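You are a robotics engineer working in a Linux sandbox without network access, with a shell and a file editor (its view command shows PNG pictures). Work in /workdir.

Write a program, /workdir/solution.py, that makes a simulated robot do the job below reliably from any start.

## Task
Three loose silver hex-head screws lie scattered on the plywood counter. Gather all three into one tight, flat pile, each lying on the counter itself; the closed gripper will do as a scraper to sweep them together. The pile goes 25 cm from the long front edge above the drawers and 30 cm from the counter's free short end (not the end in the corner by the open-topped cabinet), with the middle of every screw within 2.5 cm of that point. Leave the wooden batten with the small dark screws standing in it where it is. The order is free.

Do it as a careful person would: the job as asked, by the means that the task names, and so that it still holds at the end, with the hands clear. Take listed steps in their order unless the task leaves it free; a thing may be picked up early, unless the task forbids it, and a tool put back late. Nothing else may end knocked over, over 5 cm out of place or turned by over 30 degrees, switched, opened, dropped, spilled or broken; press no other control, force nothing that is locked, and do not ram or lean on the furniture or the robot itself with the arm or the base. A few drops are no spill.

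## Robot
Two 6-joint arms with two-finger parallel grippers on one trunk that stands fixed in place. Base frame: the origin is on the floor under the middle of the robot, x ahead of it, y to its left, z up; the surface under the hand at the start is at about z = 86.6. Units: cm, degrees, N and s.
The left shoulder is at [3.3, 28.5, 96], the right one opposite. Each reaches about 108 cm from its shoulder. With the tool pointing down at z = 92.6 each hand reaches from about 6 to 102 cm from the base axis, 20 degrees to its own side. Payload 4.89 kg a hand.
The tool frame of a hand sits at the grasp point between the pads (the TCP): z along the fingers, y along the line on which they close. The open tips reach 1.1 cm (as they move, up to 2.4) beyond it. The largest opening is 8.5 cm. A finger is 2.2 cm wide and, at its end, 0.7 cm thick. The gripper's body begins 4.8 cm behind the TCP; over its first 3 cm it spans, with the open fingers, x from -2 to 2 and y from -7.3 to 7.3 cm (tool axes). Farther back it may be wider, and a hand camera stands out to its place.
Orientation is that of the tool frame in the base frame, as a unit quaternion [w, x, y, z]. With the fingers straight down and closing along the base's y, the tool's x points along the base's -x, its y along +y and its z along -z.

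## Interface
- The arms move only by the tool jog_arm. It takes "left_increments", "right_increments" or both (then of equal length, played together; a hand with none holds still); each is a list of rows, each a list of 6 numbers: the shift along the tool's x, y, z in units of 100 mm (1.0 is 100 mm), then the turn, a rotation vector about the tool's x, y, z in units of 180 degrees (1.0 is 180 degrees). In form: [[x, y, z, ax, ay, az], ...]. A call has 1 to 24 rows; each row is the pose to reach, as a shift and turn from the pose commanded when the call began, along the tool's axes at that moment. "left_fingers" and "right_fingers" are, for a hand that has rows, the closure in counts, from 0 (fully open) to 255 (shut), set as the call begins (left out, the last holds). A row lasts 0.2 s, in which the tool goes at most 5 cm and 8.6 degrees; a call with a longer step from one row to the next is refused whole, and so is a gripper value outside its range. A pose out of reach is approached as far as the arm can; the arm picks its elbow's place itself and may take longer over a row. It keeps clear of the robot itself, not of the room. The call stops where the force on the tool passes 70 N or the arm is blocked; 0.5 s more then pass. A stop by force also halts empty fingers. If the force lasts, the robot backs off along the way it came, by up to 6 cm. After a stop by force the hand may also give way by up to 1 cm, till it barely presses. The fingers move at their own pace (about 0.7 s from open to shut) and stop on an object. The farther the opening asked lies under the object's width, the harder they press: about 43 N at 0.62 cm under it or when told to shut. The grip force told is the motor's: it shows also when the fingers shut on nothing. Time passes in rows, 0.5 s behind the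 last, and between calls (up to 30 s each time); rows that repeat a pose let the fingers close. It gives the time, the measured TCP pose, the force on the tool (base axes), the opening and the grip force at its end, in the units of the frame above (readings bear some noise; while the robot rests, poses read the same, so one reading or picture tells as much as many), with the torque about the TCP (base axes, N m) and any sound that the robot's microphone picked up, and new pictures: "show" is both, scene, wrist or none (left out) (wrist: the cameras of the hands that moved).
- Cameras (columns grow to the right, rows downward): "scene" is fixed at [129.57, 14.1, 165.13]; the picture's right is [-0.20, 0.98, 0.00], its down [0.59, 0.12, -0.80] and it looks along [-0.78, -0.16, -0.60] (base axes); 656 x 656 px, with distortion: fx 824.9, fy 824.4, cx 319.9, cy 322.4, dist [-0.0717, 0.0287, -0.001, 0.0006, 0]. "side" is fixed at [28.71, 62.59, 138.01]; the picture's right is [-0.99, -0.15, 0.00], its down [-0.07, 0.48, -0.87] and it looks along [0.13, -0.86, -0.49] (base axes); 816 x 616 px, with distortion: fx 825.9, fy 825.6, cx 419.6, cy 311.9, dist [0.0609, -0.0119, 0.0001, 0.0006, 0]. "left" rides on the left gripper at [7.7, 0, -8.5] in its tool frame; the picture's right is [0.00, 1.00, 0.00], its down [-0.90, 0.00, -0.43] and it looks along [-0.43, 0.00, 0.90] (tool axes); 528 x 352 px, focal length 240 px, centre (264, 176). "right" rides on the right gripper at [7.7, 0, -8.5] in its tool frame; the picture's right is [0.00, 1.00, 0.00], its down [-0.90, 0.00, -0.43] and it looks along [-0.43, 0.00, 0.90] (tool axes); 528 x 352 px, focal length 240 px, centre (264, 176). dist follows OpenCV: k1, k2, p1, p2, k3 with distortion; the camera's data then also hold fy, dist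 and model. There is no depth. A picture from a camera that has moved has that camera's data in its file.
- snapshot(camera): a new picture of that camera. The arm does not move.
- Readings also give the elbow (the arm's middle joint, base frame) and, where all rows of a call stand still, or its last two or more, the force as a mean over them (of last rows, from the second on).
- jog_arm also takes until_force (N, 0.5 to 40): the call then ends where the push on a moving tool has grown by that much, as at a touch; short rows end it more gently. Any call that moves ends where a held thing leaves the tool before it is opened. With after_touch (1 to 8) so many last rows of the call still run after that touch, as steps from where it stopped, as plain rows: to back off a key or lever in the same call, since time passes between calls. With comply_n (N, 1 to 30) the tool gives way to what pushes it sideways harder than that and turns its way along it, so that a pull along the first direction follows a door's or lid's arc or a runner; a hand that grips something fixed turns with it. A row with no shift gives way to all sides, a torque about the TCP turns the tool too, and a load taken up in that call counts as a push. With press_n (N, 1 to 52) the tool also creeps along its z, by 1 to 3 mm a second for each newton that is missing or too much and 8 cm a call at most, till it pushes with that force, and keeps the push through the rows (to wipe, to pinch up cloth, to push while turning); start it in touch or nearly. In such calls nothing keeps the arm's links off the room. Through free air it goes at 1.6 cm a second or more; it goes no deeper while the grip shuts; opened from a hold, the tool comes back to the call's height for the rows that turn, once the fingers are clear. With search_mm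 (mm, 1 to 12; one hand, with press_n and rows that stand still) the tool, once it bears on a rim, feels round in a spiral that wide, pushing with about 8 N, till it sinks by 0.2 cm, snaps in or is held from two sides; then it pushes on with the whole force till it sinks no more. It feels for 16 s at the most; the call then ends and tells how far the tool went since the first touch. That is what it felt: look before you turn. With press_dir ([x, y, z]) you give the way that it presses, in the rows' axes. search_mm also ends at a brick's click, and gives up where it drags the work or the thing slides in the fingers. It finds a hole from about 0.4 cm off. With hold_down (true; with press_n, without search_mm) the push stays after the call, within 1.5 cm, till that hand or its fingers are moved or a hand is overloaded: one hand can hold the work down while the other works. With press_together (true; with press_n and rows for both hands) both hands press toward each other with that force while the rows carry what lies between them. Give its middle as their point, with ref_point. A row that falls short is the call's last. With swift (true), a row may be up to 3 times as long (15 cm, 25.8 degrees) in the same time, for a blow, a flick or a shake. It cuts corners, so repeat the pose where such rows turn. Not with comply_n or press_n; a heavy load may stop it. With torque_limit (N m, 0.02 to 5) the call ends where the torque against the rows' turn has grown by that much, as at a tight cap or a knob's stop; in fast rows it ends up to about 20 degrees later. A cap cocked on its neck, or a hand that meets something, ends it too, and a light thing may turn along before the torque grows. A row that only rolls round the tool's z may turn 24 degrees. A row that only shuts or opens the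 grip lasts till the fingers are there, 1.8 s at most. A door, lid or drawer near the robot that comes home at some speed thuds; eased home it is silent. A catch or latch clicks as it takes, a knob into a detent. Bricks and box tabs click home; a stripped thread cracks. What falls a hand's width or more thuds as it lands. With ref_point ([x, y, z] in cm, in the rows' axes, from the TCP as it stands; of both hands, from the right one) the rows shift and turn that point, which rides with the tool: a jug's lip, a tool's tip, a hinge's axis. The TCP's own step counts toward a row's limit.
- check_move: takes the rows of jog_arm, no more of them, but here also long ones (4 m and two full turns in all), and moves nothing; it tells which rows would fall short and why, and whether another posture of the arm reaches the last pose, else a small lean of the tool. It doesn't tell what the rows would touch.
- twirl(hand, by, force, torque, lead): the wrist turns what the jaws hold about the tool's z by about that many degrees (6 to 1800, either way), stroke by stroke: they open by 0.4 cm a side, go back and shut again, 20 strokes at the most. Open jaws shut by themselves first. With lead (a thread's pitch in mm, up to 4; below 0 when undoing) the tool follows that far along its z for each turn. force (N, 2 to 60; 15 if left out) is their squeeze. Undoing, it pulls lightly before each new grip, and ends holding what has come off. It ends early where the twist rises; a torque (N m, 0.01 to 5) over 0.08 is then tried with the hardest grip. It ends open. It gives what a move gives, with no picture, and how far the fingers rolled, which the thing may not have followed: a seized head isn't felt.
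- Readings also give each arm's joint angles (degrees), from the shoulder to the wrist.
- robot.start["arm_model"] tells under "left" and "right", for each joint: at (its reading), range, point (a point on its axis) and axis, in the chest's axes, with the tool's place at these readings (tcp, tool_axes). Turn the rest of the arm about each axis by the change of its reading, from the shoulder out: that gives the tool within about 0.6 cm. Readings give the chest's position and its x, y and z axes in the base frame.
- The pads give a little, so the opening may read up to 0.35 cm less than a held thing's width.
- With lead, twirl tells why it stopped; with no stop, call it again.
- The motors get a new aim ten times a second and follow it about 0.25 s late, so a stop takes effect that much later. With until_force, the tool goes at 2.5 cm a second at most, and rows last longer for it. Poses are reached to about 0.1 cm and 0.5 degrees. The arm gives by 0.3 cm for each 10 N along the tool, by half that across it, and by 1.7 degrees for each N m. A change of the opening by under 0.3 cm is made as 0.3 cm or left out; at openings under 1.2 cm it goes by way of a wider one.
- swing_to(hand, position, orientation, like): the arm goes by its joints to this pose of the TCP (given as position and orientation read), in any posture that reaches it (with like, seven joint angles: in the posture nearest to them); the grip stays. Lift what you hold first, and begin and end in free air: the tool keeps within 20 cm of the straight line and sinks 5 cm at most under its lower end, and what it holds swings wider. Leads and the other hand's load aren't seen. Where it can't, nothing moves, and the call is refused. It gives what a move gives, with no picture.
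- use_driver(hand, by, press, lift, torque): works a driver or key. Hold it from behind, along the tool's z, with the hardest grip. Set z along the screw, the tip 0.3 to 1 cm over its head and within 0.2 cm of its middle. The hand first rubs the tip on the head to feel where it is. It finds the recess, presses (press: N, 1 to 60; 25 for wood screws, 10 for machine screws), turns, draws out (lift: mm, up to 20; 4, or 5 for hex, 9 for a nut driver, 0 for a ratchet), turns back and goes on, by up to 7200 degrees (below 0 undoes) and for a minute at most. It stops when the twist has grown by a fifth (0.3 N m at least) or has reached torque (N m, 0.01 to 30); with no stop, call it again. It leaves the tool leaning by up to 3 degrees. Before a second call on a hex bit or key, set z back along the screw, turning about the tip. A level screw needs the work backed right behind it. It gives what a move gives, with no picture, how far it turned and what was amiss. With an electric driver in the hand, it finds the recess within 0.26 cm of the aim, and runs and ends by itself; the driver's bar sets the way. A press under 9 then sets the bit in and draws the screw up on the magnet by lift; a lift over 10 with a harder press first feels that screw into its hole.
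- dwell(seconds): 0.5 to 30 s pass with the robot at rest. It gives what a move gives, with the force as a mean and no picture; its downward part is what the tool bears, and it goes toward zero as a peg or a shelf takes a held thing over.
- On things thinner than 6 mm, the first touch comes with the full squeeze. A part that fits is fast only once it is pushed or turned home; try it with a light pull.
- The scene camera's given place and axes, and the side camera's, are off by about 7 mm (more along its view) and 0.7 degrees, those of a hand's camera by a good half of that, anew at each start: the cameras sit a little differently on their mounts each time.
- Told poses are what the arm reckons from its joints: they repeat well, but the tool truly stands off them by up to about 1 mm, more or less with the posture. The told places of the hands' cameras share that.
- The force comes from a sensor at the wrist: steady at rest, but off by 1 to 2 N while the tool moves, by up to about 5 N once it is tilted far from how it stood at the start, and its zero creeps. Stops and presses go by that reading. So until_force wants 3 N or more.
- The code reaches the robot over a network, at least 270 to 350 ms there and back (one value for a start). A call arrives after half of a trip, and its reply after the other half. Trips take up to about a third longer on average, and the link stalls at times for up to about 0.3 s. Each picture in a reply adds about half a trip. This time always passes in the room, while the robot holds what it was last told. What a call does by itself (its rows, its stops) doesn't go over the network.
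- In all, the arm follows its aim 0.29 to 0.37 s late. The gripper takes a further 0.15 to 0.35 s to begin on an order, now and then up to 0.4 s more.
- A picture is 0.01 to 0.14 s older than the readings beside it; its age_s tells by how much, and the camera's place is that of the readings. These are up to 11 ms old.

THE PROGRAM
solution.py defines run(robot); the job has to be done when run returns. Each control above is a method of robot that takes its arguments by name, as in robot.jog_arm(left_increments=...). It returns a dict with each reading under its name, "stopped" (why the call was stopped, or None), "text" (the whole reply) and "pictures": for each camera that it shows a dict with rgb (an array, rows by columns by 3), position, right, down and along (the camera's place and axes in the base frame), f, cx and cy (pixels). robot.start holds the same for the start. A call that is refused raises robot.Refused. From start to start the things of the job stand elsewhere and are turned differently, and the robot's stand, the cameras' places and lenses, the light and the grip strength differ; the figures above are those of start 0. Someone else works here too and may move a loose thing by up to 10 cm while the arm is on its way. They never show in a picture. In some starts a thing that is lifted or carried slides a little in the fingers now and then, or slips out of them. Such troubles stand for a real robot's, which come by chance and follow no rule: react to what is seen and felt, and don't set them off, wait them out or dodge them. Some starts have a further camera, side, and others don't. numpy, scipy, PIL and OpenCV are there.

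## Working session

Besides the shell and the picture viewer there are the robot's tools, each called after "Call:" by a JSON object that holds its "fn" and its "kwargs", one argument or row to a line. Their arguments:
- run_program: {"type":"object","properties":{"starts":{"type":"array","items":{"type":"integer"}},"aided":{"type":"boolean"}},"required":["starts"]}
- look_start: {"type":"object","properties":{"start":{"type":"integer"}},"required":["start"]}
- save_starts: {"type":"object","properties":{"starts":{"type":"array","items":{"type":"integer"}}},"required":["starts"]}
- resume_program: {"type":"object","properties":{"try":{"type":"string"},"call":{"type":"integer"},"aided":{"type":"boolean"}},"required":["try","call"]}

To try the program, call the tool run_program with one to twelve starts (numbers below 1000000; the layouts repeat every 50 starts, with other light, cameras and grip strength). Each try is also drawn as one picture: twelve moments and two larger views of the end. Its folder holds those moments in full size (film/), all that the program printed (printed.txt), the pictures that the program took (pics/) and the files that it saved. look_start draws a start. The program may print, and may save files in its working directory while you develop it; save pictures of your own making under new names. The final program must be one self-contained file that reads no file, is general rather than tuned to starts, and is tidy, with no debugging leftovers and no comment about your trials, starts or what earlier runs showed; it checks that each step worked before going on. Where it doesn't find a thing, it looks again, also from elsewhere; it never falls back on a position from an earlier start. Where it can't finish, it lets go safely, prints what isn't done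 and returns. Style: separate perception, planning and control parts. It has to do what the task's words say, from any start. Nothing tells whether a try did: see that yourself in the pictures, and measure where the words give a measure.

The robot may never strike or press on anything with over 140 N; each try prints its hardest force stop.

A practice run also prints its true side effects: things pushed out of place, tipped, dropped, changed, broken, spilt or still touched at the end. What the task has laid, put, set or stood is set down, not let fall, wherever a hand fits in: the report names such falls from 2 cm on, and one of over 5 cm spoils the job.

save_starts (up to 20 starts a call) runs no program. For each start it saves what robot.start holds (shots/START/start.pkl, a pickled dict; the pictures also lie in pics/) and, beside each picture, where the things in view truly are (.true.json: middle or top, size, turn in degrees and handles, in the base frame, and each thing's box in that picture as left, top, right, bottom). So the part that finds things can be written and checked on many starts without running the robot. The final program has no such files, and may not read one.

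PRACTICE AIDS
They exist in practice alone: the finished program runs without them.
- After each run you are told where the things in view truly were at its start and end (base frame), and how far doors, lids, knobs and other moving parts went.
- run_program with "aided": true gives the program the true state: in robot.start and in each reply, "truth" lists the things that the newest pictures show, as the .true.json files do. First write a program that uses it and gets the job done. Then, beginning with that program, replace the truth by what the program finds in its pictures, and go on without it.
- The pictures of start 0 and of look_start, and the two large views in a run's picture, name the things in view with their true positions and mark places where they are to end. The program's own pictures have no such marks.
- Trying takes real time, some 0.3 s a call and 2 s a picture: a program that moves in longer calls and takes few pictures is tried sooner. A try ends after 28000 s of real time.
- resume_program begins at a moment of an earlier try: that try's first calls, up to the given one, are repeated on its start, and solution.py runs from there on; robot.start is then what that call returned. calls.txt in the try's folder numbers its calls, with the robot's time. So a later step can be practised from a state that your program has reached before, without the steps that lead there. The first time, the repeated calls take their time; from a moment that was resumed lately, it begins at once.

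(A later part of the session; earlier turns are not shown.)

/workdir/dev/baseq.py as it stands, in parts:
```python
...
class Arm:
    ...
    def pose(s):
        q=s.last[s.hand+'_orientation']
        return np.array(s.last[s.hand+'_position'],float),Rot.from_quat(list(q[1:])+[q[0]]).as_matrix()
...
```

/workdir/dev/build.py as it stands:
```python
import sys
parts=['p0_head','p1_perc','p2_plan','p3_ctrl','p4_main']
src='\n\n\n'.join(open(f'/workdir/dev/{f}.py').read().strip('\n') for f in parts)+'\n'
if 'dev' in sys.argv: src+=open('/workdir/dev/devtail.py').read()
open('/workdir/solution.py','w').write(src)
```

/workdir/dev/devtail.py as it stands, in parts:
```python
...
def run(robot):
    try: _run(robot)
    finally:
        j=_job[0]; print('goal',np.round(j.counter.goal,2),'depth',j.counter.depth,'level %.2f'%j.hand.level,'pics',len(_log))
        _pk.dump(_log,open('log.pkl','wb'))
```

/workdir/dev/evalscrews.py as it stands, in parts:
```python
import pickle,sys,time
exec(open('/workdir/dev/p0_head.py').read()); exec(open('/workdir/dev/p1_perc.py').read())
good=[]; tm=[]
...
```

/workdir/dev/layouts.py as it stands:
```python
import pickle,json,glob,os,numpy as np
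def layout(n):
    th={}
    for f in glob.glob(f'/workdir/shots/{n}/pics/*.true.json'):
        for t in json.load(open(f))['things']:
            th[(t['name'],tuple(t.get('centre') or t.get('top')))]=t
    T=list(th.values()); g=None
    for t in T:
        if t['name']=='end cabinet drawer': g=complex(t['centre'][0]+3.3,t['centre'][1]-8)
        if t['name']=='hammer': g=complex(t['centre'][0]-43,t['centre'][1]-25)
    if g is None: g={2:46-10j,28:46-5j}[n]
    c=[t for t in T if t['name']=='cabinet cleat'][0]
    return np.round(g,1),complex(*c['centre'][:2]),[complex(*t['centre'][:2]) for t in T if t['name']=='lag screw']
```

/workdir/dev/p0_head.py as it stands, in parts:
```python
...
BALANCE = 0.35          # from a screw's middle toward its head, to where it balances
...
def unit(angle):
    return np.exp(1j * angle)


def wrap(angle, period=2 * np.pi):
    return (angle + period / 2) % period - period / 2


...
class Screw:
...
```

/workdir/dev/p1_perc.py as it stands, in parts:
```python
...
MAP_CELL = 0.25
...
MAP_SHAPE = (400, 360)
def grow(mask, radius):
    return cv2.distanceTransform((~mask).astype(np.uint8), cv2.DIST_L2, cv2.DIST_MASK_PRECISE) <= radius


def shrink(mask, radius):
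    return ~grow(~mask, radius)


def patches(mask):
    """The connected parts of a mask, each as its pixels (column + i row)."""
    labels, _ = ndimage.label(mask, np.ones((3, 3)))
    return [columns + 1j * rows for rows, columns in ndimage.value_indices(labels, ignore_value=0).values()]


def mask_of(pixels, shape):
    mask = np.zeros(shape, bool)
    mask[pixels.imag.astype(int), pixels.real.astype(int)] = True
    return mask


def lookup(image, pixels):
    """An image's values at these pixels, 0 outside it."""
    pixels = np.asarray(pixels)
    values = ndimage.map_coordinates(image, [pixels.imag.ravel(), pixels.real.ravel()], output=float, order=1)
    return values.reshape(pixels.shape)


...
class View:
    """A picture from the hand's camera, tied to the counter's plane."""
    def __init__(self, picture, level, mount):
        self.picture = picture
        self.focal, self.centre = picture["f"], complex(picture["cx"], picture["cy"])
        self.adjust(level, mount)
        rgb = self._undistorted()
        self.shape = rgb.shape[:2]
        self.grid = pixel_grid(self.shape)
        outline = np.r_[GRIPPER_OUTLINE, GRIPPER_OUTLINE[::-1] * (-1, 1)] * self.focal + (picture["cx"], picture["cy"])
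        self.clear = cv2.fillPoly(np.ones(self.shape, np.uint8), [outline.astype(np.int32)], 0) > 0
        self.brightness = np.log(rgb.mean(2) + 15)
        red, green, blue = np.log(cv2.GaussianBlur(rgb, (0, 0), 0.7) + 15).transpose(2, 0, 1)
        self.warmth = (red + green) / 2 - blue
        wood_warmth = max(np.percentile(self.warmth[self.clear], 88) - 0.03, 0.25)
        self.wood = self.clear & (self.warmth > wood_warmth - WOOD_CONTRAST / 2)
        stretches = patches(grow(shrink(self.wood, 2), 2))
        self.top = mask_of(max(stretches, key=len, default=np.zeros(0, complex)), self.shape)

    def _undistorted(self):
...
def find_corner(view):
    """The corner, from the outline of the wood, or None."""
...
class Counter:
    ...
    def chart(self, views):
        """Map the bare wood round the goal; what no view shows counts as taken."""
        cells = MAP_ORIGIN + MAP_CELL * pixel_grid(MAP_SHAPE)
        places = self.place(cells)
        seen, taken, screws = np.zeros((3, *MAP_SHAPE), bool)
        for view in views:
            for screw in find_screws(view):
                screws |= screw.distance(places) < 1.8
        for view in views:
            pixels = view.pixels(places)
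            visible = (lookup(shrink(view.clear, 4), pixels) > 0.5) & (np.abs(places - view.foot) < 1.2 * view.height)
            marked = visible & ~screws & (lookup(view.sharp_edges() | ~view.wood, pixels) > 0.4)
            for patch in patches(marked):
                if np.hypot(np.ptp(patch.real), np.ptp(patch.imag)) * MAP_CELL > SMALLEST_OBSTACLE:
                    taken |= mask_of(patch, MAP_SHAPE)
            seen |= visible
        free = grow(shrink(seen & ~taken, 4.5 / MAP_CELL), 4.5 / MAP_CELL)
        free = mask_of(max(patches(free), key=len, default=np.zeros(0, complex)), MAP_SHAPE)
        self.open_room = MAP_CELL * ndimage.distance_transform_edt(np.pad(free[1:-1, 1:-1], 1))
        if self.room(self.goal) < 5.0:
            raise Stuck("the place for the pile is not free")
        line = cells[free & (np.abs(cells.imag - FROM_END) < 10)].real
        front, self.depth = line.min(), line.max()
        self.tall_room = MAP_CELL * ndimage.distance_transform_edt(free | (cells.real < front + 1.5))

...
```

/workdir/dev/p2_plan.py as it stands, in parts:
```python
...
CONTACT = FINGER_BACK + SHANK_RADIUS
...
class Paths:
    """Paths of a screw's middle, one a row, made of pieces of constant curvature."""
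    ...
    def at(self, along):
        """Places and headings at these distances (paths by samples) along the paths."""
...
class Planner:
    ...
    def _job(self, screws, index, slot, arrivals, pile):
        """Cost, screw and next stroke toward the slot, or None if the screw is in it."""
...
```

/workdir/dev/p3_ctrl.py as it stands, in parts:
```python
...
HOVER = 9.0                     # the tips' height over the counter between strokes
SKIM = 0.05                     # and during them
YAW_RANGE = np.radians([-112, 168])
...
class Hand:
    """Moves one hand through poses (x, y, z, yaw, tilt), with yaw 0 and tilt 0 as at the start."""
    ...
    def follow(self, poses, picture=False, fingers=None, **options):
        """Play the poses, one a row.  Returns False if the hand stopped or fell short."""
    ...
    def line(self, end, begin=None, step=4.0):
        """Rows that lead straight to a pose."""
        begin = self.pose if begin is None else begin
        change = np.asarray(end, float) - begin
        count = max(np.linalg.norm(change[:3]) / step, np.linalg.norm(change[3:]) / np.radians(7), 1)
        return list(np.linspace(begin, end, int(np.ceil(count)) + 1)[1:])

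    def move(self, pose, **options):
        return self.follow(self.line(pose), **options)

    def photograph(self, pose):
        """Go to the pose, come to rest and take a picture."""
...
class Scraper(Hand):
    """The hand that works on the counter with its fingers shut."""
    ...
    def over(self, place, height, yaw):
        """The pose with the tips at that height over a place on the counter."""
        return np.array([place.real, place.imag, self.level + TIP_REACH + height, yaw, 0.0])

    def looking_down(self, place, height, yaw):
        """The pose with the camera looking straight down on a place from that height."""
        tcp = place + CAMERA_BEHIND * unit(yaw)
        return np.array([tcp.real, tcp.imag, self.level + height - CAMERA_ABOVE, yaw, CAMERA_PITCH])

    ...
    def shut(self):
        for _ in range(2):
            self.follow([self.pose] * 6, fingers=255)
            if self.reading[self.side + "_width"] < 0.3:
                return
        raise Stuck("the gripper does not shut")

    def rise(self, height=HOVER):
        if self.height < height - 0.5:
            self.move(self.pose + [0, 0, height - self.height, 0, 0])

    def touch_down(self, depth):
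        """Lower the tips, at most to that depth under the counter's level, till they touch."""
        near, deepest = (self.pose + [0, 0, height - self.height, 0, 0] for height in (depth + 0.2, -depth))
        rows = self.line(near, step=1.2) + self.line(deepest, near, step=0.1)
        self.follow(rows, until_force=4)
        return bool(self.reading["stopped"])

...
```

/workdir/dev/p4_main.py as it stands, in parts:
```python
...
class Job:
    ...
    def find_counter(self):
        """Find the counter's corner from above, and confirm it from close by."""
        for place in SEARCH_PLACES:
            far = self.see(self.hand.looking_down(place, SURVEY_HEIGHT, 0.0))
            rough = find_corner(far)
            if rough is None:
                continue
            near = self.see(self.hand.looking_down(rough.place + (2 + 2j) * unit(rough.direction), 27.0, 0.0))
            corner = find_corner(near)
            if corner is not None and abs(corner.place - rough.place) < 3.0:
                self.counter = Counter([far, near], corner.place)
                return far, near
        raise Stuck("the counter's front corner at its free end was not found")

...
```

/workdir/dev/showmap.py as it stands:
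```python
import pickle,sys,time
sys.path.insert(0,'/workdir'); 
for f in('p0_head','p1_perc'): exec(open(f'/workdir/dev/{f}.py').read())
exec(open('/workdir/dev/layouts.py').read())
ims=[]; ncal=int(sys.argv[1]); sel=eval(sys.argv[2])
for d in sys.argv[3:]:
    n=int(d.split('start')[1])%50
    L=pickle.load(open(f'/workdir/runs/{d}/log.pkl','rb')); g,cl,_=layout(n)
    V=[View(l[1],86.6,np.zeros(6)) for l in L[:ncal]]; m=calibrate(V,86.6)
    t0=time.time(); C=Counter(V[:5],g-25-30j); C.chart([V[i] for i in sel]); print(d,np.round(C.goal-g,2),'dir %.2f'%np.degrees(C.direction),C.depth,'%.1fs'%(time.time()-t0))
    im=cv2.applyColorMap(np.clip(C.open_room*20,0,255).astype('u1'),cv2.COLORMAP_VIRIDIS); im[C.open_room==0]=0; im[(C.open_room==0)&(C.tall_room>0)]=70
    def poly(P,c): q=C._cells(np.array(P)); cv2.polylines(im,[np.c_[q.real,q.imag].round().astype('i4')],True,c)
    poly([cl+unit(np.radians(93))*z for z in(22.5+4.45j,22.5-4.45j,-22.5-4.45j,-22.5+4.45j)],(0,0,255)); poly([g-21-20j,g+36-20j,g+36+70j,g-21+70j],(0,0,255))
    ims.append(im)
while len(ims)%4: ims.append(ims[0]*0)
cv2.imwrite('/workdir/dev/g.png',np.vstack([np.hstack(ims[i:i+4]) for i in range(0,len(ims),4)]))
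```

View /workdir/dev/g.png

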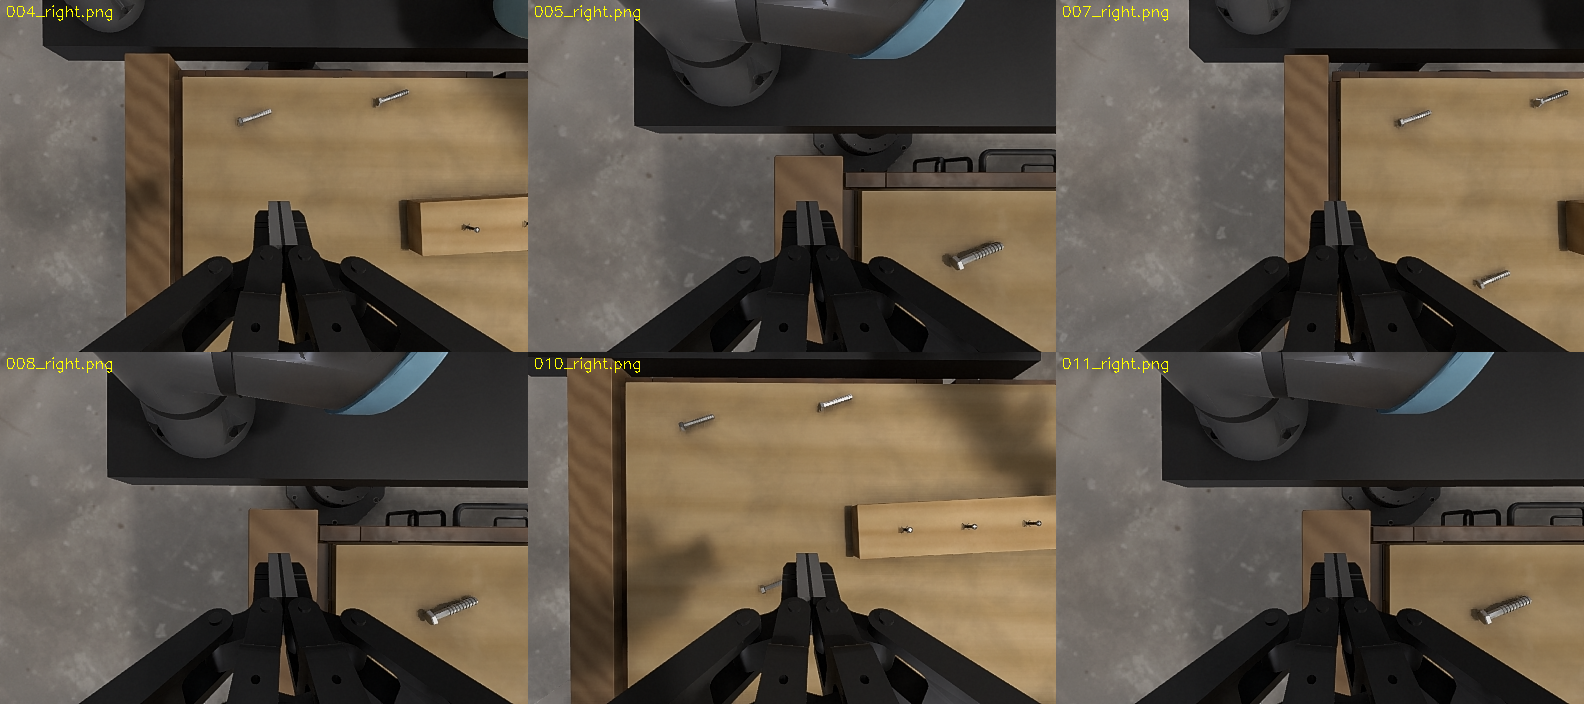

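```bash
cd /workdir && python3 - <<'E'
s=open('dev/p1_perc.py').read()
s=s.replace("""        stretches = patches(grow(shrink(self.wood, 2), 2))
        self.top = mask_of(max(stretches, key=len, default=np.zeros(0, complex)), self.shape)
""","""        solid = grow(shrink(self.wood, 2), 2)
        self.top = solid & largest(grow(solid, 2.5 * self.focal / self.height))
""")
s=s.replace('''def lookup(image''','''def largest(mask):
    return mask_of(max(patches(mask), key=len, default=np.zeros(0, complex)), mask.shape)


def lookup(image''')
s=s.replace("""        free = grow(shrink(seen & ~taken, 4.5 / MAP_CELL), 4.5 / MAP_CELL)
        free = mask_of(max(patches(free), key=len, default=np.zeros(0, complex)), MAP_SHAPE)
""","""        free = largest(grow(shrink(seen & ~taken, 4.5 / MAP_CELL), 4.5 / MAP_CELL))
""")
open('dev/p1_perc.py','w').write(s)
s=open('dev/p4_main.py').read()
s=s.replace("(2 + 2j) * unit(rough.direction), 27.0","(7 + 7j) * unit(rough.direction), 27.0")
open('dev/p4_main.py','w').write(s)
s=open('dev/devtail.py').read()
s=s.replace("""        j=_job[0]; print('goal',np.round(j.counter.goal,2),'depth',j.counter.depth,'level %.2f'%j.hand.level,'pics',len(_log))
        _pk.dump(_log,open('log.pkl','wb'))""","""        _pk.dump(_log,open('log.pkl','wb')); j=_job[0]
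        if j.counter: print('goal',np.round(j.counter.goal,2),'depth',j.counter.depth,'level %.2f'%j.hand.level,'pics',len(_log))""")
open('dev/devtail.py','w').write(s)
E
cat > dev/evalcorner.py <<'E'
import pickle,sys,glob,json
for f in('p0_head','p1_perc'): exec(open(f'/workdir/dev/{f}.py').read())
exec(open('/workdir/dev/layouts.py').read())
def load(f):
    p=json.load(open(f[:-3]+'json')); p['rgb']=cv2.imread(f)[...,::-1]; return p
for d in sys.argv[1:]:
    n=int(d.split('start')[1])%50; g=layout(n)[0]; o=[]
    for f in sorted(glob.glob(f'/workdir/runs/{d}/pics/*right.png'))[1:8]:
        c=find_corner(View(load(f),86.6,np.zeros(6)))
        o.append('-' if c is None else '(%.1f %.1f %.1f° %.0f)'%((c.place-g+25+30j).real,(c.place-g+25+30j).imag,np.degrees(c.direction),c.span))
    print(d,*o)
E
cat runs/009_start8/pics/004_right.json; python3 dev/evalcorner.py 009_start8 009_start9 008_start{0..7}
```

```text
{"position": [42.06, -10.04, 128.66], "right": [-0.0017, 1.0, 0.0039], "down": [0.9999, 0.0016, 0.0113], "along": [0.0113, 0.0039, -0.9999], "f": 239.6, "cx": 264.0, "cy": 176.0, "age_s": 0.086}009_start8 (0.1 0.7 0.1° 37) - (-0.2 0.6 -0.0° 24) - (-0.1 0.7 0.2° 54) - -
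009_start9 (-0.8 0.2 0.2° 35) - (-0.8 0.3 -0.2° 27) - (-1.0 0.2 0.1° 52) - (-0.9 0.3 -0.2° 39)
008_start0 (-0.0 -0.2 0.2° 35) (-0.1 0.2 -2.3° 3) - (0.1 0.6 -0.3° 30) - - -
008_start1 (-0.2 0.7 -0.0° 28) (-0.4 0.4 -1.0° 3) - (0.9 0.2 -0.2° 37) - - -
008_start2 (0.8 0.3 0.1° 39) - - (-0.7 -0.4 0.9° 35) - - -
008_start3 (-1.2 -0.3 0.2° 41) (-0.4 0.0 -2.4° 3) - (0.0 -0.7 -0.7° 28) - - -
008_start4 (0.4 -0.1 -0.1° 28) - - (0.9 1.4 -0.0° 38) - - -
008_start5 (-0.3 -0.2 -0.1° 37) (-0.4 -0.5 0.1° 3) - (0.9 1.1 -0.3° 41) - - -
008_start6 (0.1 0.4 0.6° 36) (-0.4 0.3 -1.9° 3) - (0.7 0.3 0.6° 40) - - -
008_start7 (0.1 -0.5 0.4° 37) - - (-0.2 0.2 0.7° 42) - - -
```

```bash
cd /workdir && python3 dev/build.py dev
```

```text
(no output)
```

Call:
{"fn": "run_program", "kwargs": {
  "starts": [8,9],
  "aided": true
}}

```text
start 8: the program ran to its end; ended at 206 s after 61 calls; force stops 0; side effects: none; picture: runs/010_start8/film.png
truly, at the start (base frame, cm): lag screw middle [32.2, -12.0, 87.3], turned 110.0 degrees; lag screw middle [28.7, 12.0, 87.3], turned 110.0 degrees; lag screw middle [60.4, 1.9, 87.3], turned 110.0 degrees; first cleat screw middle [50.8, 22.5, 92.2], slid to 0.0 (shut 0.0, open 1.8); second cleat screw middle [50.2, 32.5, 92.2], slid to 0.0 (shut 0.0, open 1.8); cabinet cleat middle [50.0, 37.5, 88.5], turned 93.0 degrees; third cleat screw middle [49.7, 42.5, 92.2], slid to 0.0 (shut 0.0, open 1.8); hammer middle [89.0, 20.0, 104.6], turned 92.0 degrees; fourth cleat screw middle [49.2, 52.5, 92.2], slid to 0.0 (shut 0.0, open 1.8)
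truly, at the end (base frame, cm): lag screw middle [45.0, -5.8, 87.2], turned 115.0 degrees; lag screw middle [46.4, -5.5, 87.3], turned -59.0 degrees; lag screw middle [47.3, -4.2, 87.2], turned 127.0 degrees; fourth cleat screw middle [49.2, 52.5, 92.2], slid to 0.0 (shut 0.0, open 1.8); third cleat screw middle [49.7, 42.5, 92.2], slid to 0.0 (shut 0.0, open 1.8); first cleat screw middle [50.8, 22.5, 92.2], slid to 0.0 (shut 0.0, open 1.8); second cleat screw middle [50.2, 32.5, 92.2], slid to 0.0 (shut 0.0, open 1.8); cabinet cleat middle [50.0, 37.5, 88.5], turned 93.0 degrees; end cabinet drawer middle [42.7, 3.0, 74.4], slid to 0.0 (shut 0.0, open 42.0)
truly, parts that move: first cleat screw slides from 0 (shut) to 18 (open) mm: 0 at the start, 0 to 0 on the way, 0 at the end; second cleat screw slides from 0 (shut) to 18 (open) mm: 0 at the start, 0 to 0 on the way, 0 at the end; third cleat screw slides from 0 (shut) to 18 (open) mm: 0 at the start, 0 to 0 on the way, 0 at the end; fourth cleat screw slides from 0 (shut) to 18 (open) mm: 0 at the start, 0 to 0 on the way, 0 at the end; knob cabinet top drawer slides from 0 (shut) to 420 (open) mm: 0 at the start, 0 to 0 on the way, 0 at the end; end cabinet drawer slides from 0 (shut) to 420 (open) mm: 0 at the start, 0 to 0 on the way, 0 at the end
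 L11 T-40 hs-1 e 0.1 0.2 2 -8.1,15.5/-108
 L11 T-17 hs-1 e -0.0 0.4 3 0.8,12.1/-123
 L13 T-84 hs-1 e 0.0 0.4 4 3.5,2.8/157
 L6 T-37 hs-1 e -0.1 -0.1 1 0.4,-0.5/121
 L11 T7 hs-1 e -0.1 0.4 2 -5.4,-2.7/-62
 L6 T-2 hs-1 e 0.1 -0.1 2 -1.1,-0.8/-62
 L11 T7 hs+1 e -0.1 -0.5 -3 5.0,3.6/-66
 L6 T12 hs+1 e -0.1 0.2 -2 1.3,0.9/-56
Done: the screws lie 0.6, 1.4, 1.5 cm from the goal.
goal (46.15-5.03j) depth 61.5 level 86.55 pics 20

start 9: the program ran to its end; ended at 285 s after 84 calls; force stops 0; side effects: none; picture: runs/010_start9/film.png
truly, at the start (base frame, cm): lag screw middle [37.0, -14.9, 87.3], turned 110.0 degrees; lag screw middle [38.2, 7.1, 87.3], turned 110.0 degrees; lag screw middle [63.8, -4.5, 87.3], turned 110.0 degrees; first cleat screw middle [55.8, 15.5, 92.2], slid to 0.0 (shut 0.0, open 1.8); second cleat screw middle [55.3, 25.5, 92.2], slid to 0.0 (shut 0.0, open 1.8); cabinet cleat middle [55.0, 30.5, 88.5], turned 93.0 degrees; third cleat screw middle [54.7, 35.5, 92.2], slid to 0.0 (shut 0.0, open 1.8); end cabinet drawer middle [47.7, -2.0, 74.4], slid to 0.0 (shut 0.0, open 42.0)
truly, at the end (base frame, cm): lag screw middle [49.7, -10.6, 87.3], turned 132.0 degrees; lag screw middle [51.8, -8.6, 87.1], turned 131.0 degrees; lag screw middle [51.0, -10.1, 87.2], turned -51.0 degrees; fourth cleat screw middle [54.2, 45.5, 92.2], slid to 0.0 (shut 0.0, open 1.8); first cleat screw middle [55.8, 15.5, 92.2], slid to 0.0 (shut 0.0, open 1.8); third cleat screw middle [54.7, 35.5, 92.2], slid to 0.0 (shut 0.0, open 1.8); end cabinet drawer middle [47.7, -2.0, 74.4], slid to 0.0 (shut 0.0, open 42.0); second cleat screw middle [55.3, 25.5, 92.2], slid to 0.0 (shut 0.0, open 1.8); cabinet cleat middle [55.0,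 30.5, 88.5], turned 93.0 degrees; knob cabinet top drawer middle [47.9, 54.0, 75.6], slid to 0.0 (shut 0.0, open 42.0)
truly, parts that move: first cleat screw slides from 0 (shut) to 18 (open) mm: 0 at the start, 0 to 0 on the way, 0 at the end; second cleat screw slides from 0 (shut) to 18 (open) mm: 0 at the start, 0 to 0 on the way, 0 at the end; third cleat screw slides from 0 (shut) to 18 (open) mm: 0 at the start, 0 to 0 on the way, 0 at the end; end cabinet drawer slides from 0 (shut) to 420 (open) mm: 0 at the start, 0 to 0 on the way, 0 at the end; knob cabinet top drawer slides from 0 (shut) to 420 (open) mm: 0 at the start, 0 to 0 on the way, 0 at the end; fourth cleat screw slides from 0 (shut) to 18 (open) mm: 0 at the start, 0 to 0 on the way, 0 at the end
 L9 T-60 hs-1 e -0.5 2.0 31 -4.9,17.3/-100
 L12 T81 hs+1 e 0.0 -1.1 -16 -13.7,13.0/-34
 L13 T71 hs+1 e -0.3 0.0 -2 -12.6,3.5/34
 L7 T19 hs+1 e -0.2 -0.2 -2 -9.4,-0.7/52
 L8 T48 hs+1 e -0.2 -0.1 -4 -4.1,-2.2/96
 L6 T39 hs+1 e -0.1 -0.1 -4 0.2,-0.3/131
 L11 T9 hs+1 e 0.1 -1.3 -14 3.8,4.9/-75
 L12 T9 hs-1 e 0.0 -0.2 -2 -4.5,-4.0/-62
 L6 T13 hs-1 e 0.0 0.4 2 -1.2,-0.8/-47
 L6 T18 hs-1 e -0.1 0.1 0 7.8,6.7/-56
 L5 T9 hs+1 e -0.1 0.1 -1 4.6,3.9/-49
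 L6 T-0 hs+1 e -0.0 -0.4 -2 0.9,1.2/-51
Done: the screws lie 1.5, 0.3, 1.4 cm from the goal.
goal (50.77-9.69j) depth 61.25 level 86.52 pics 25
```

```bash
cd /workdir && python3 dev/showmap.py 9 [0,2,3,4] 010_start8 010_start9 && cp dev/g.png dev/z.png && python3 - <<'E'
import pickle,cv2,numpy as np
L=pickle.load(open('/workdir/runs/010_start9/log.pkl','rb'))
ims=[l[1]['rgb'][...,::-1].copy() for l in L[:9]]
cv2.imwrite('/workdir/dev/g.png',np.vstack([np.hstack(ims[i:i+3]) for i in (0,3,6)]))
E
```

```text
010_start8 (0.15-0.03j) dir -0.18 61.25 0.4s
010_start9 (-0.21+0.31j) dir 0.19 61.25 0.4s
```

View /workdir/dev/g.png

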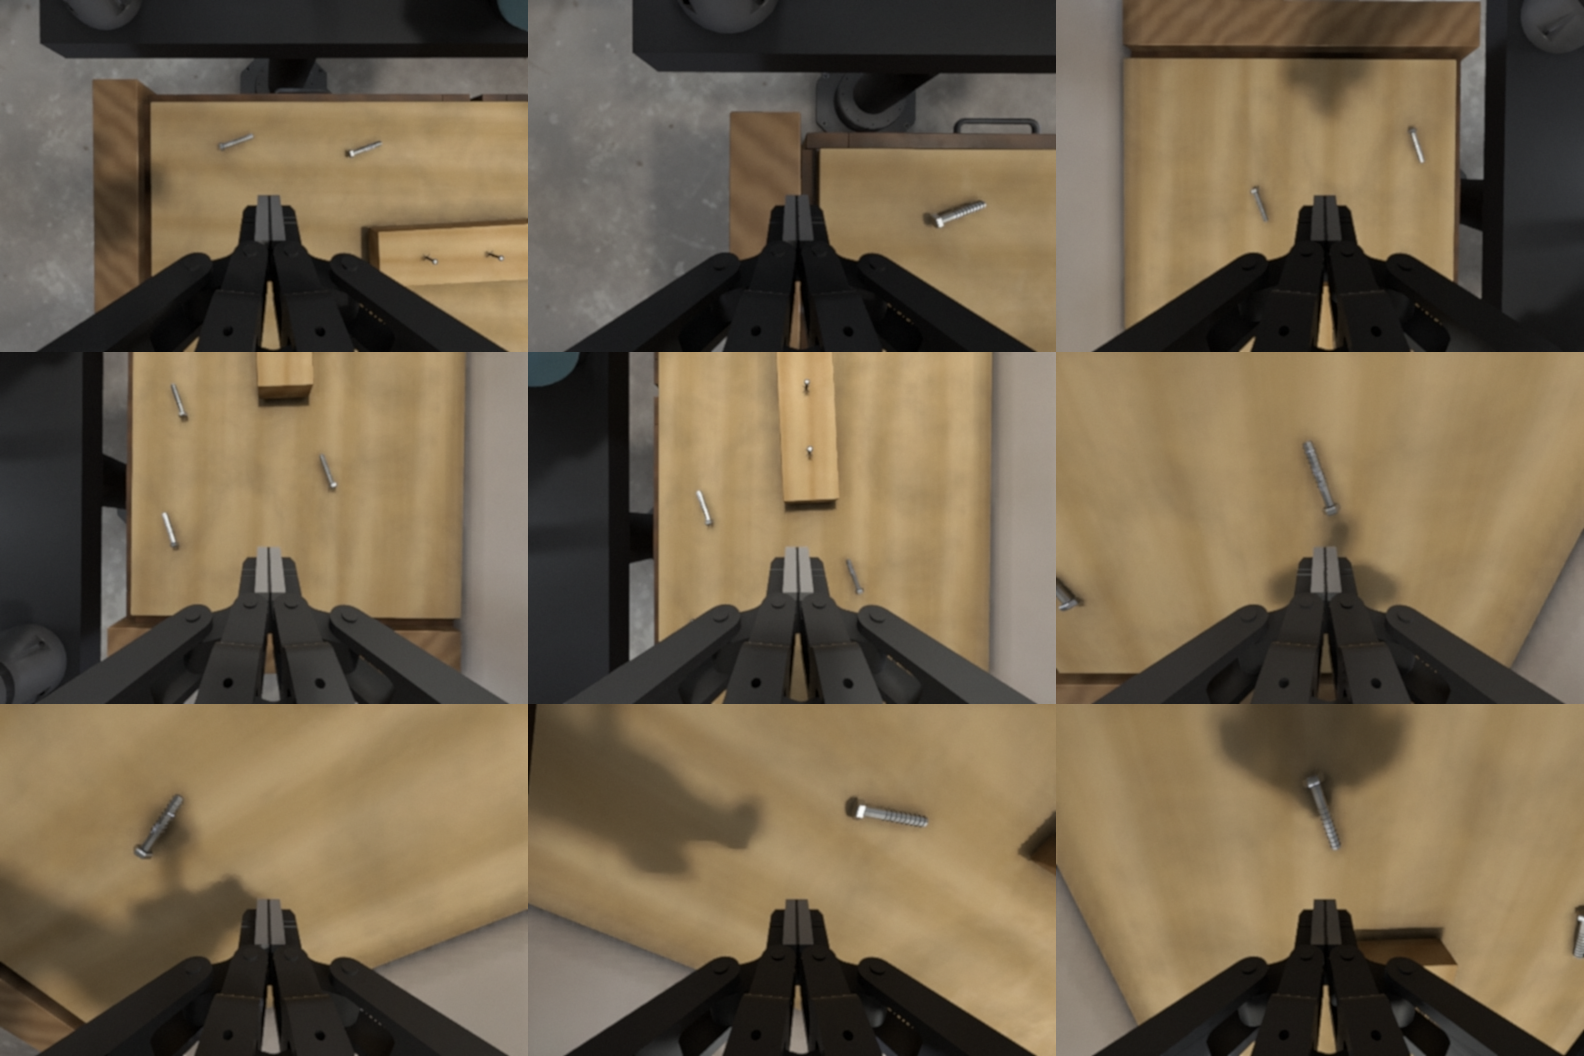

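View /workdir/dev/z.png

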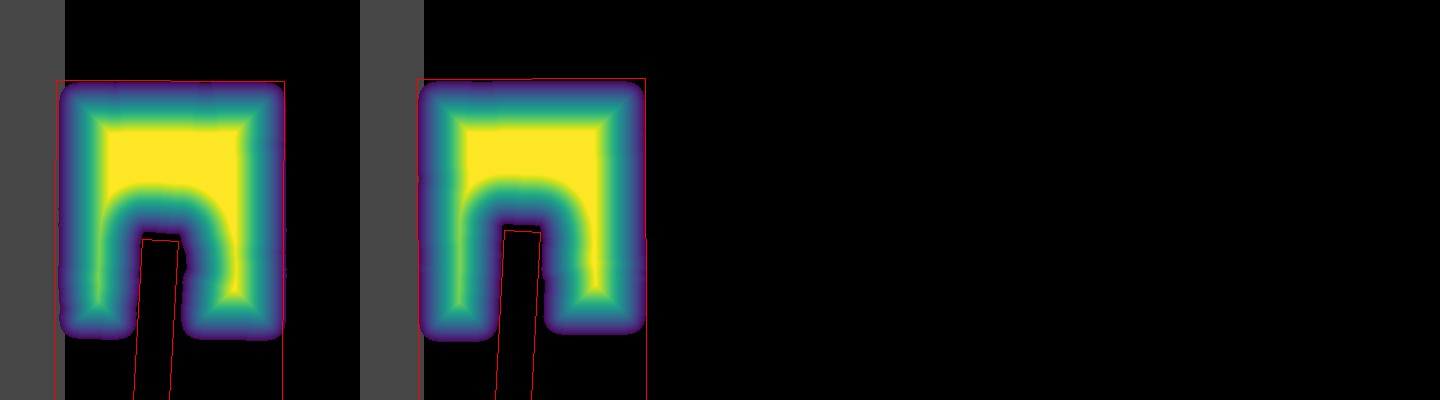

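View /workdir/runs/010_start9/film.png

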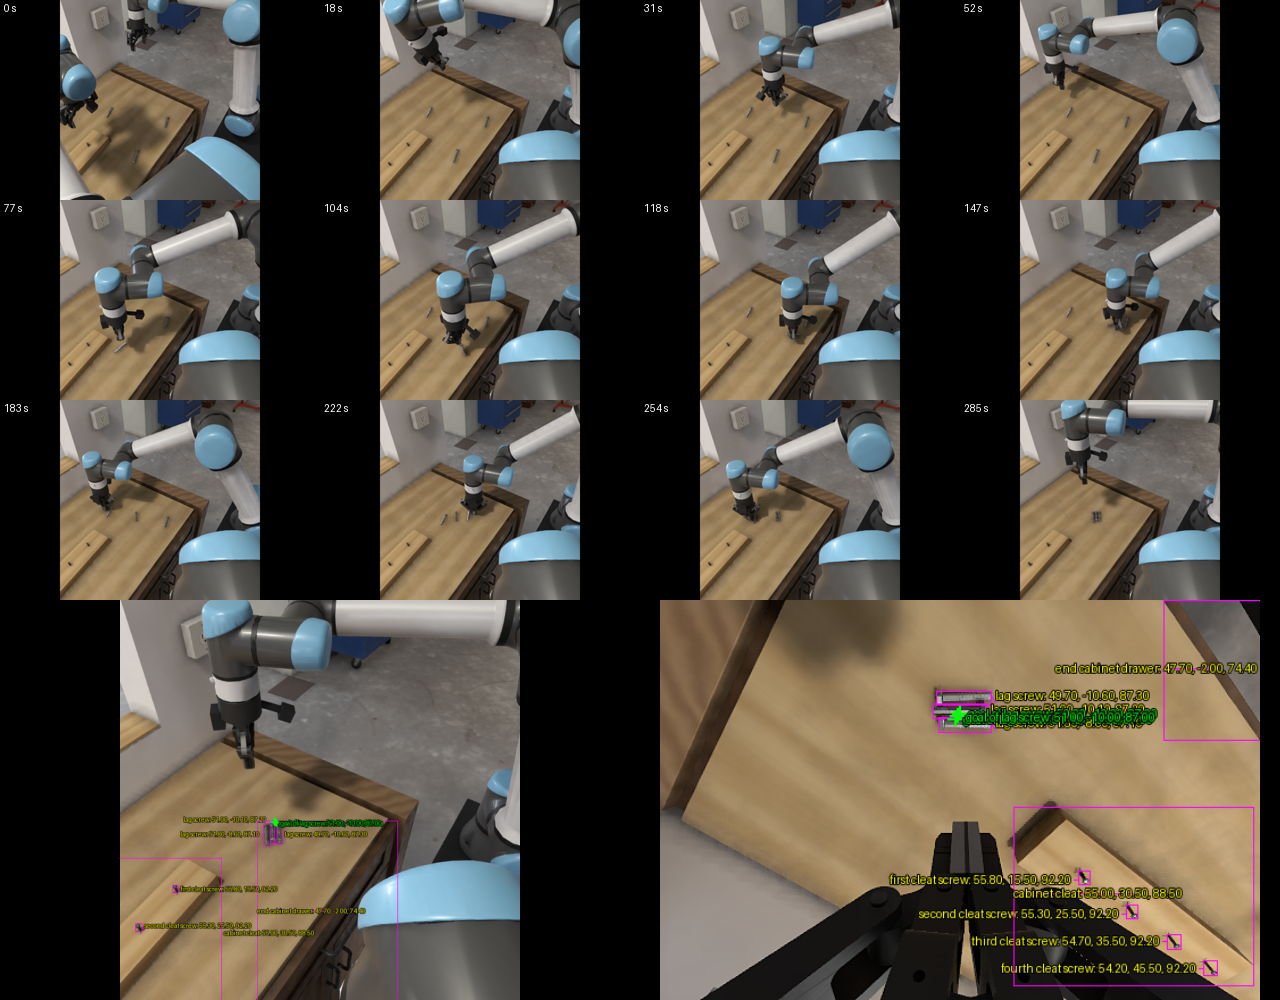

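```bash
cd /workdir && cp solution.py dev/sol_010.py && cat > dev/exp_turn.py <<'E'
def things(r):
    T=r['truth']; return T['things'] if isinstance(T,dict) else T
def run(robot):
    left=Hand(robot,'left'); hand=Scraper(robot,'right'); D=np.radians
    left.move([42,55,118,0,0]); hand.shut()
    hand.photograph(hand.looking_down(48-2j,42,0))
    S=sorted([complex(*t['centre'][:2]) for t in things(hand.reading) if t['name']=='lag screw'],key=lambda z:z.real+0.3*z.imag)
    def truth(s):
        t=min((t for t in things(hand.reading) if t['name']=='lag screw'),key=lambda t:abs(complex(*t['centre'][:2])-s.middle))
        return Screw(complex(*t['centre'][:2]),s.angle+wrap(D(t['yaw'])-s.angle,np.pi)),t
    for name,m,side in zip('ABC',S,(1,1,-1)):
        s=Screw(m,D(290))
        for rep,lever in enumerate(LEVERS[name]):
            h0=s.angle+side*np.pi/2; hs=-side; R=7.0; bend=hs/R
            along=np.arange(0,7.6,0.5); mid,hd=(v[0] for v in Paths(np.array([s.middle]),np.array([h0]),np.array([[7.5]]),np.array([[bend]])).at(along[None]))
            off=BALANCE-lever/R; fing=mid+(1j*hs*off-CONTACT)*unit(hd)
            yaws=min((hd+np.pi/2+k*np.pi for k in range(-6,6)),key=lambda y:100*max(YAW_RANGE[0]-y.min(),y.max()-YAW_RANGE[1],0)+abs(y[0]-hand.pose[3]))
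            hand.move(hand.over(fing[0]-unit(h0),HOVER,yaws[0])); hand.touch_down(0.5); ht=hand.height+SKIM
            way=[hand.over(p,ht,y) for p,y in zip(fing,yaws)]; o=[]
            hand.follow(hand.line(hand.over(fing[0]-unit(h0),ht,yaws[0]))+hand.line(way[0],hand.over(fing[0]-unit(h0),ht,yaws[0]),step=0.51),until_force=15)
            a0=s.angle
            for k in range(1,16,5):
                hand.follow(way[k:k+5],until_force=15,picture=True); s,t=truth(s); j=min(k+4,15)
                rel=(fing[j]+CONTACT*unit(hd[j])-s.middle)*unit(-s.angle)
                o.append('[lag %.0f off %.2f z %.1f y %.0f]'%(hs*np.degrees(hd[j]-h0-(s.angle-a0)),rel.real,t['centre'][2],t['yaw']))
            print(name,'lever',lever,'ht %.2f'%ht,*o)
            b=-0.5*unit(hd[-1]); hand.move(hand.pose+[b.real,b.imag,0.1,0,0]); hand.rise(); side=-side
LEVERS={'A':(7.5,12,7.5),'B':(7.5,12,7.5),'C':(12,7.5,12)}
E
cat dev/p0_head.py dev/p2_plan.py dev/p3_ctrl.py dev/exp_turn.py > solution.py
```

```text
(no output)
```

Call:
{"fn": "run_program", "kwargs": {
  "starts": [9,0],
  "aided": true
}}

```text
start 9: the program ran to its end; ended at 194 s after 75 calls; force stops 0; side effects: none; picture: runs/011_start9/film.png
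truly, at the start (base frame, cm): lag screw middle [37.0, -14.9, 87.3], turned 110.0 degrees; lag screw middle [38.2, 7.1, 87.3], turned 110.0 degrees; lag screw middle [63.8, -4.5, 87.3], turned 110.0 degrees; first cleat screw middle [55.8, 15.5, 92.2], slid to 0.0 (shut 0.0, open 1.8); second cleat screw middle [55.3, 25.5, 92.2], slid to 0.0 (shut 0.0, open 1.8); cabinet cleat middle [55.0, 30.5, 88.5], turned 93.0 degrees; third cleat screw middle [54.7, 35.5, 92.2], slid to 0.0 (shut 0.0, open 1.8); end cabinet drawer middle [47.7, -2.0, 74.4], slid to 0.0 (shut 0.0, open 42.0)
truly, at the end (base frame, cm): lag screw middle [44.4, -16.1, 87.3], turned 49.0 degrees; lag screw middle [45.5, 6.0, 87.3], turned 49.0 degrees; lag screw middle [59.8, -10.1, 87.3], turned 176.0 degrees; first cleat screw middle [55.8, 15.5, 92.2], slid to 0.0 (shut 0.0, open 1.8); end cabinet drawer middle [47.7, -2.0, 74.4], slid to 0.0 (shut 0.0, open 42.0); second cleat screw middle [55.3, 25.5, 92.2], slid to 0.0 (shut 0.0, open 1.8); third cleat screw middle [54.7, 35.5, 92.2], slid to 0.0 (shut 0.0, open 1.8); cabinet cleat middle [55.0, 30.5, 88.5], turned 93.0 degrees; knob cabinet top drawer middle [47.9, 54.0, 75.6], slid to 0.0 (shut 0.0, open 42.0)
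truly, parts that move: first cleat screw slides from 0 (shut) to 18 (open) mm: 0 at the start, 0 to 0 on the way, 0 at the end; second cleat screw slides from 0 (shut) to 18 (open) mm: 0 at the start, 0 to 0 on the way, 0 at the end; third cleat screw slides from 0 (shut) to 18 (open) mm: 0 at the start, 0 to 0 on the way, 0 at the end; end cabinet drawer slides from 0 (shut) to 420 (open) mm: 0 at the start, 0 to 0 on the way, 0 at the end; knob cabinet top drawer slides from 0 (shut) to 420 (open) mm: 0 at the start, 0 to 0 on the way, 0 at the end
A lever 7.5 ht -0.03 [lag 2 off -0.64 z 87.3 y 92] [lag 2 off -0.55 z 87.3 y 71] [lag 1 off -0.51 z 87.3 y 50]
A lever 12 ht -0.01 [lag 3 off -1.33 z 87.3 y 67] [lag 3 off -1.30 z 87.3 y 88] [lag 3 off -1.24 z 87.3 y 108]
A lever 7.5 ht -0.03 [lag 2 off -0.66 z 87.3 y 90] [lag 4 off -0.45 z 87.3 y 71] [lag 2 off -0.37 z 87.3 y 49]
B lever 7.5 ht -0.03 [lag 2 off -0.64 z 87.3 y 92] [lag 2 off -0.59 z 87.3 y 71] [lag 1 off -0.51 z 87.3 y 50]
B lever 12 ht -0.05 [lag 3 off -1.24 z 87.3 y 67] [lag 3 off -1.30 z 87.3 y 88] [lag 2 off -1.21 z 87.3 y 109]
B lever 7.5 ht -0.03 [lag 1 off -0.60 z 87.3 y 90] [lag 3 off -0.60 z 87.3 y 71] [lag 2 off -0.46 z 87.3 y 50]
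C lever 12 ht -0.04 [lag 1 off -1.35 z 87.3 y 129] [lag 2 off -1.34 z 87.3 y 149] [lag 1 off -1.29 z 87.3 y 170]
C lever 7.5 ht -0.04 [lag 3 off -0.64 z 87.3 y 153] [lag 4 off -0.54 z 87.3 y 133] [lag 6 off -0.44 z 87.3 y 115]
C lever 12 ht -0.07 [lag 0 off -1.43 z 87.3 y 135] [lag 1 off -1.40 z 87.3 y 155] [lag 0 off -1.38 z 87.3 y 176]

start 0: the program ran to its end; ended at 189 s after 75 calls; force stops 0; side effects: none; picture: runs/011_start0/film.png
truly, at the start (base frame, cm): lag screw middle [38.8, -8.6, 87.3], turned 110.0 degrees; lag screw middle [39.2, 8.4, 87.3], turned 110.0 degrees; lag screw middle [65.6, -2.9, 87.3], turned 110.0 degrees; first cleat screw middle [55.8, 16.2, 92.2], slid to 0.0 (shut 0.0, open 1.8); second cleat screw middle [55.3, 26.2, 92.2], slid to 0.0 (shut 0.0, open 1.8); cabinet cleat middle [55.0, 31.2, 88.5], turned 93.0 degrees; third cleat screw middle [54.7, 36.2, 92.2], slid to 0.0 (shut 0.0, open 1.8); fourth cleat screw middle [54.2, 46.2, 92.2], slid to 0.0 (shut 0.0, open 1.8); hammer middle [94.0, 15.0, 104.6], turned 92.0 degrees; end cabinet drawer middle [47.7, -2.0, 74.4], slid to 0.0 (shut 0.0, open 42.0)
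truly, at the end (base frame, cm): lag screw middle [46.0, -9.8, 87.3], turned 52.0 degrees; lag screw middle [46.6, 7.4, 87.3], turned 53.0 degrees; lag screw middle [61.0, -8.5, 87.3], turned 172.0 degrees; first cleat screw middle [55.8, 16.2, 92.2], slid to 0.0 (shut 0.0, open 1.8); end cabinet drawer middle [47.7, -2.0, 74.4], slid to 0.0 (shut 0.0, open 42.0); fourth cleat screw middle [54.2, 46.2, 92.2], slid to 0.0 (shut 0.0, open 1.8); second cleat screw middle [55.3, 26.2, 92.2], slid to 0.0 (shut 0.0, open 1.8); third cleat screw middle [54.7, 36.2, 92.2], slid to 0.0 (shut 0.0, open 1.8); cabinet cleat middle [55.0, 31.2, 88.5], turned 93.0 degrees
truly, parts that move: first cleat screw slides from 0 (shut) to 18 (open) mm: 0 at the start, 0 to 0 on the way, 0 at the end; second cleat screw slides from 0 (shut) to 18 (open) mm: 0 at the start, 0 to 0 on the way, 0 at the end; third cleat screw slides from 0 (shut) to 18 (open) mm: 0 at the start, 0 to 0 on the way, 0 at the end; fourth cleat screw slides from 0 (shut) to 18 (open) mm: 0 at the start, 0 to 0 on the way, 0 at the end; end cabinet drawer slides from 0 (shut) to 420 (open) mm: 0 at the start, 0 to 0 on the way, 0 at the end; knob cabinet top drawer slides from 0 (shut) to 420 (open) mm: 0 at the start, 0 to 0 on the way, 0 at the end
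A lever 7.5 ht 0.02 [lag 2 off -0.54 z 87.3 y 92] [lag 2 off -0.46 z 87.3 y 71] [lag 3 off -0.35 z 87.3 y 52]
A lever 12 ht 0.00 [lag 2 off -1.42 z 87.3 y 70] [lag 3 off -1.34 z 87.3 y 90] [lag 3 off -1.27 z 87.3 y 110]
A lever 7.5 ht 0.04 [lag 1 off -0.74 z 87.3 y 91] [lag 2 off -0.59 z 87.3 y 71] [lag 3 off -0.57 z 87.3 y 52]
B lever 7.5 ht 0.01 [lag 2 off -0.54 z 87.3 y 92] [lag 2 off -0.55 z 87.3 y 71] [lag 1 off -0.43 z 87.3 y 50]
B lever 12 ht 0.01 [lag 2 off -1.28 z 87.3 y 68] [lag 1 off -1.30 z 87.3 y 90] [lag 2 off -1.24 z 87.3 y 109]
B lever 7.5 ht 0.01 [lag 1 off -0.70 z 87.3 y 90] [lag 3 off -0.60 z 87.3 y 71] [lag 5 off -0.40 z 87.3 y 53]
C lever 12 ht 0.01 [lag 1 off -1.21 z 87.3 y 129] [lag 2 off -1.21 z 87.3 y 149] [lag 1 off -1.17 z 87.3 y 170]
C lever 7.5 ht 0.01 [lag 3 off -0.68 z 87.3 y 153] [lag 3 off -0.75 z 87.3 y 132] [lag 3 off -0.68 z 87.3 y 112]
C lever 12 ht -0.01 [lag 1 off -1.27 z 87.3 y 131] [lag -0 off -1.28 z 87.3 y 153] [lag 1 off -1.28 z 87.3 y 172]
```

```bash
cd /workdir && python3 - <<'E'
s=open('dev/exp_turn.py').read()
s=s.replace("np.arange(0,7.6,0.5)","np.arange(0,10.1,0.5)").replace("[[7.5]]","[[10.0]]")
a=s.index("            hand.follow(hand.line(hand.over(fing[0]-unit(h0),ht"); b=s.index("            print(name")
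s=s[:a]+"""            w0=hand.over(fing[0]-unit(h0),ht,yaws[0]); a0=s.angle
            hand.follow(hand.line(w0)+hand.line(way[0],w0,step=0.51)+way[1:],until_force=15,picture=True)
            s,t=truth(Screw(mid[-1],a0+hd[-1]-h0)); rel=(fing[-1]+CONTACT*unit(hd[-1])-s.middle)*unit(-s.angle)
            o.append('lag %.0f off %.2f'%(hs*np.degrees(hd[-1]-h0-(s.angle-a0)),rel.real))
"""+s[b:]
s=s.replace("'ht %.2f'%ht,","")
s=s[:s.index("LEVERS={")]+"LEVERS={'A':(7.5,15,12,7.5,15,12),'B':(12,7.5,15,12,7.5,15),'C':(15,12,7.5,15,12,7.5)}\n"
s=s.replace("zip('ABC',S,(1,1,-1))","zip('ABC',S,(1,1,1))")
open('dev/exp_turn2.py','w').write(s)
E
cat dev/p0_head.py dev/p2_plan.py dev/p3_ctrl.py dev/exp_turn2.py > solution.py
```

```text
(no output)
```

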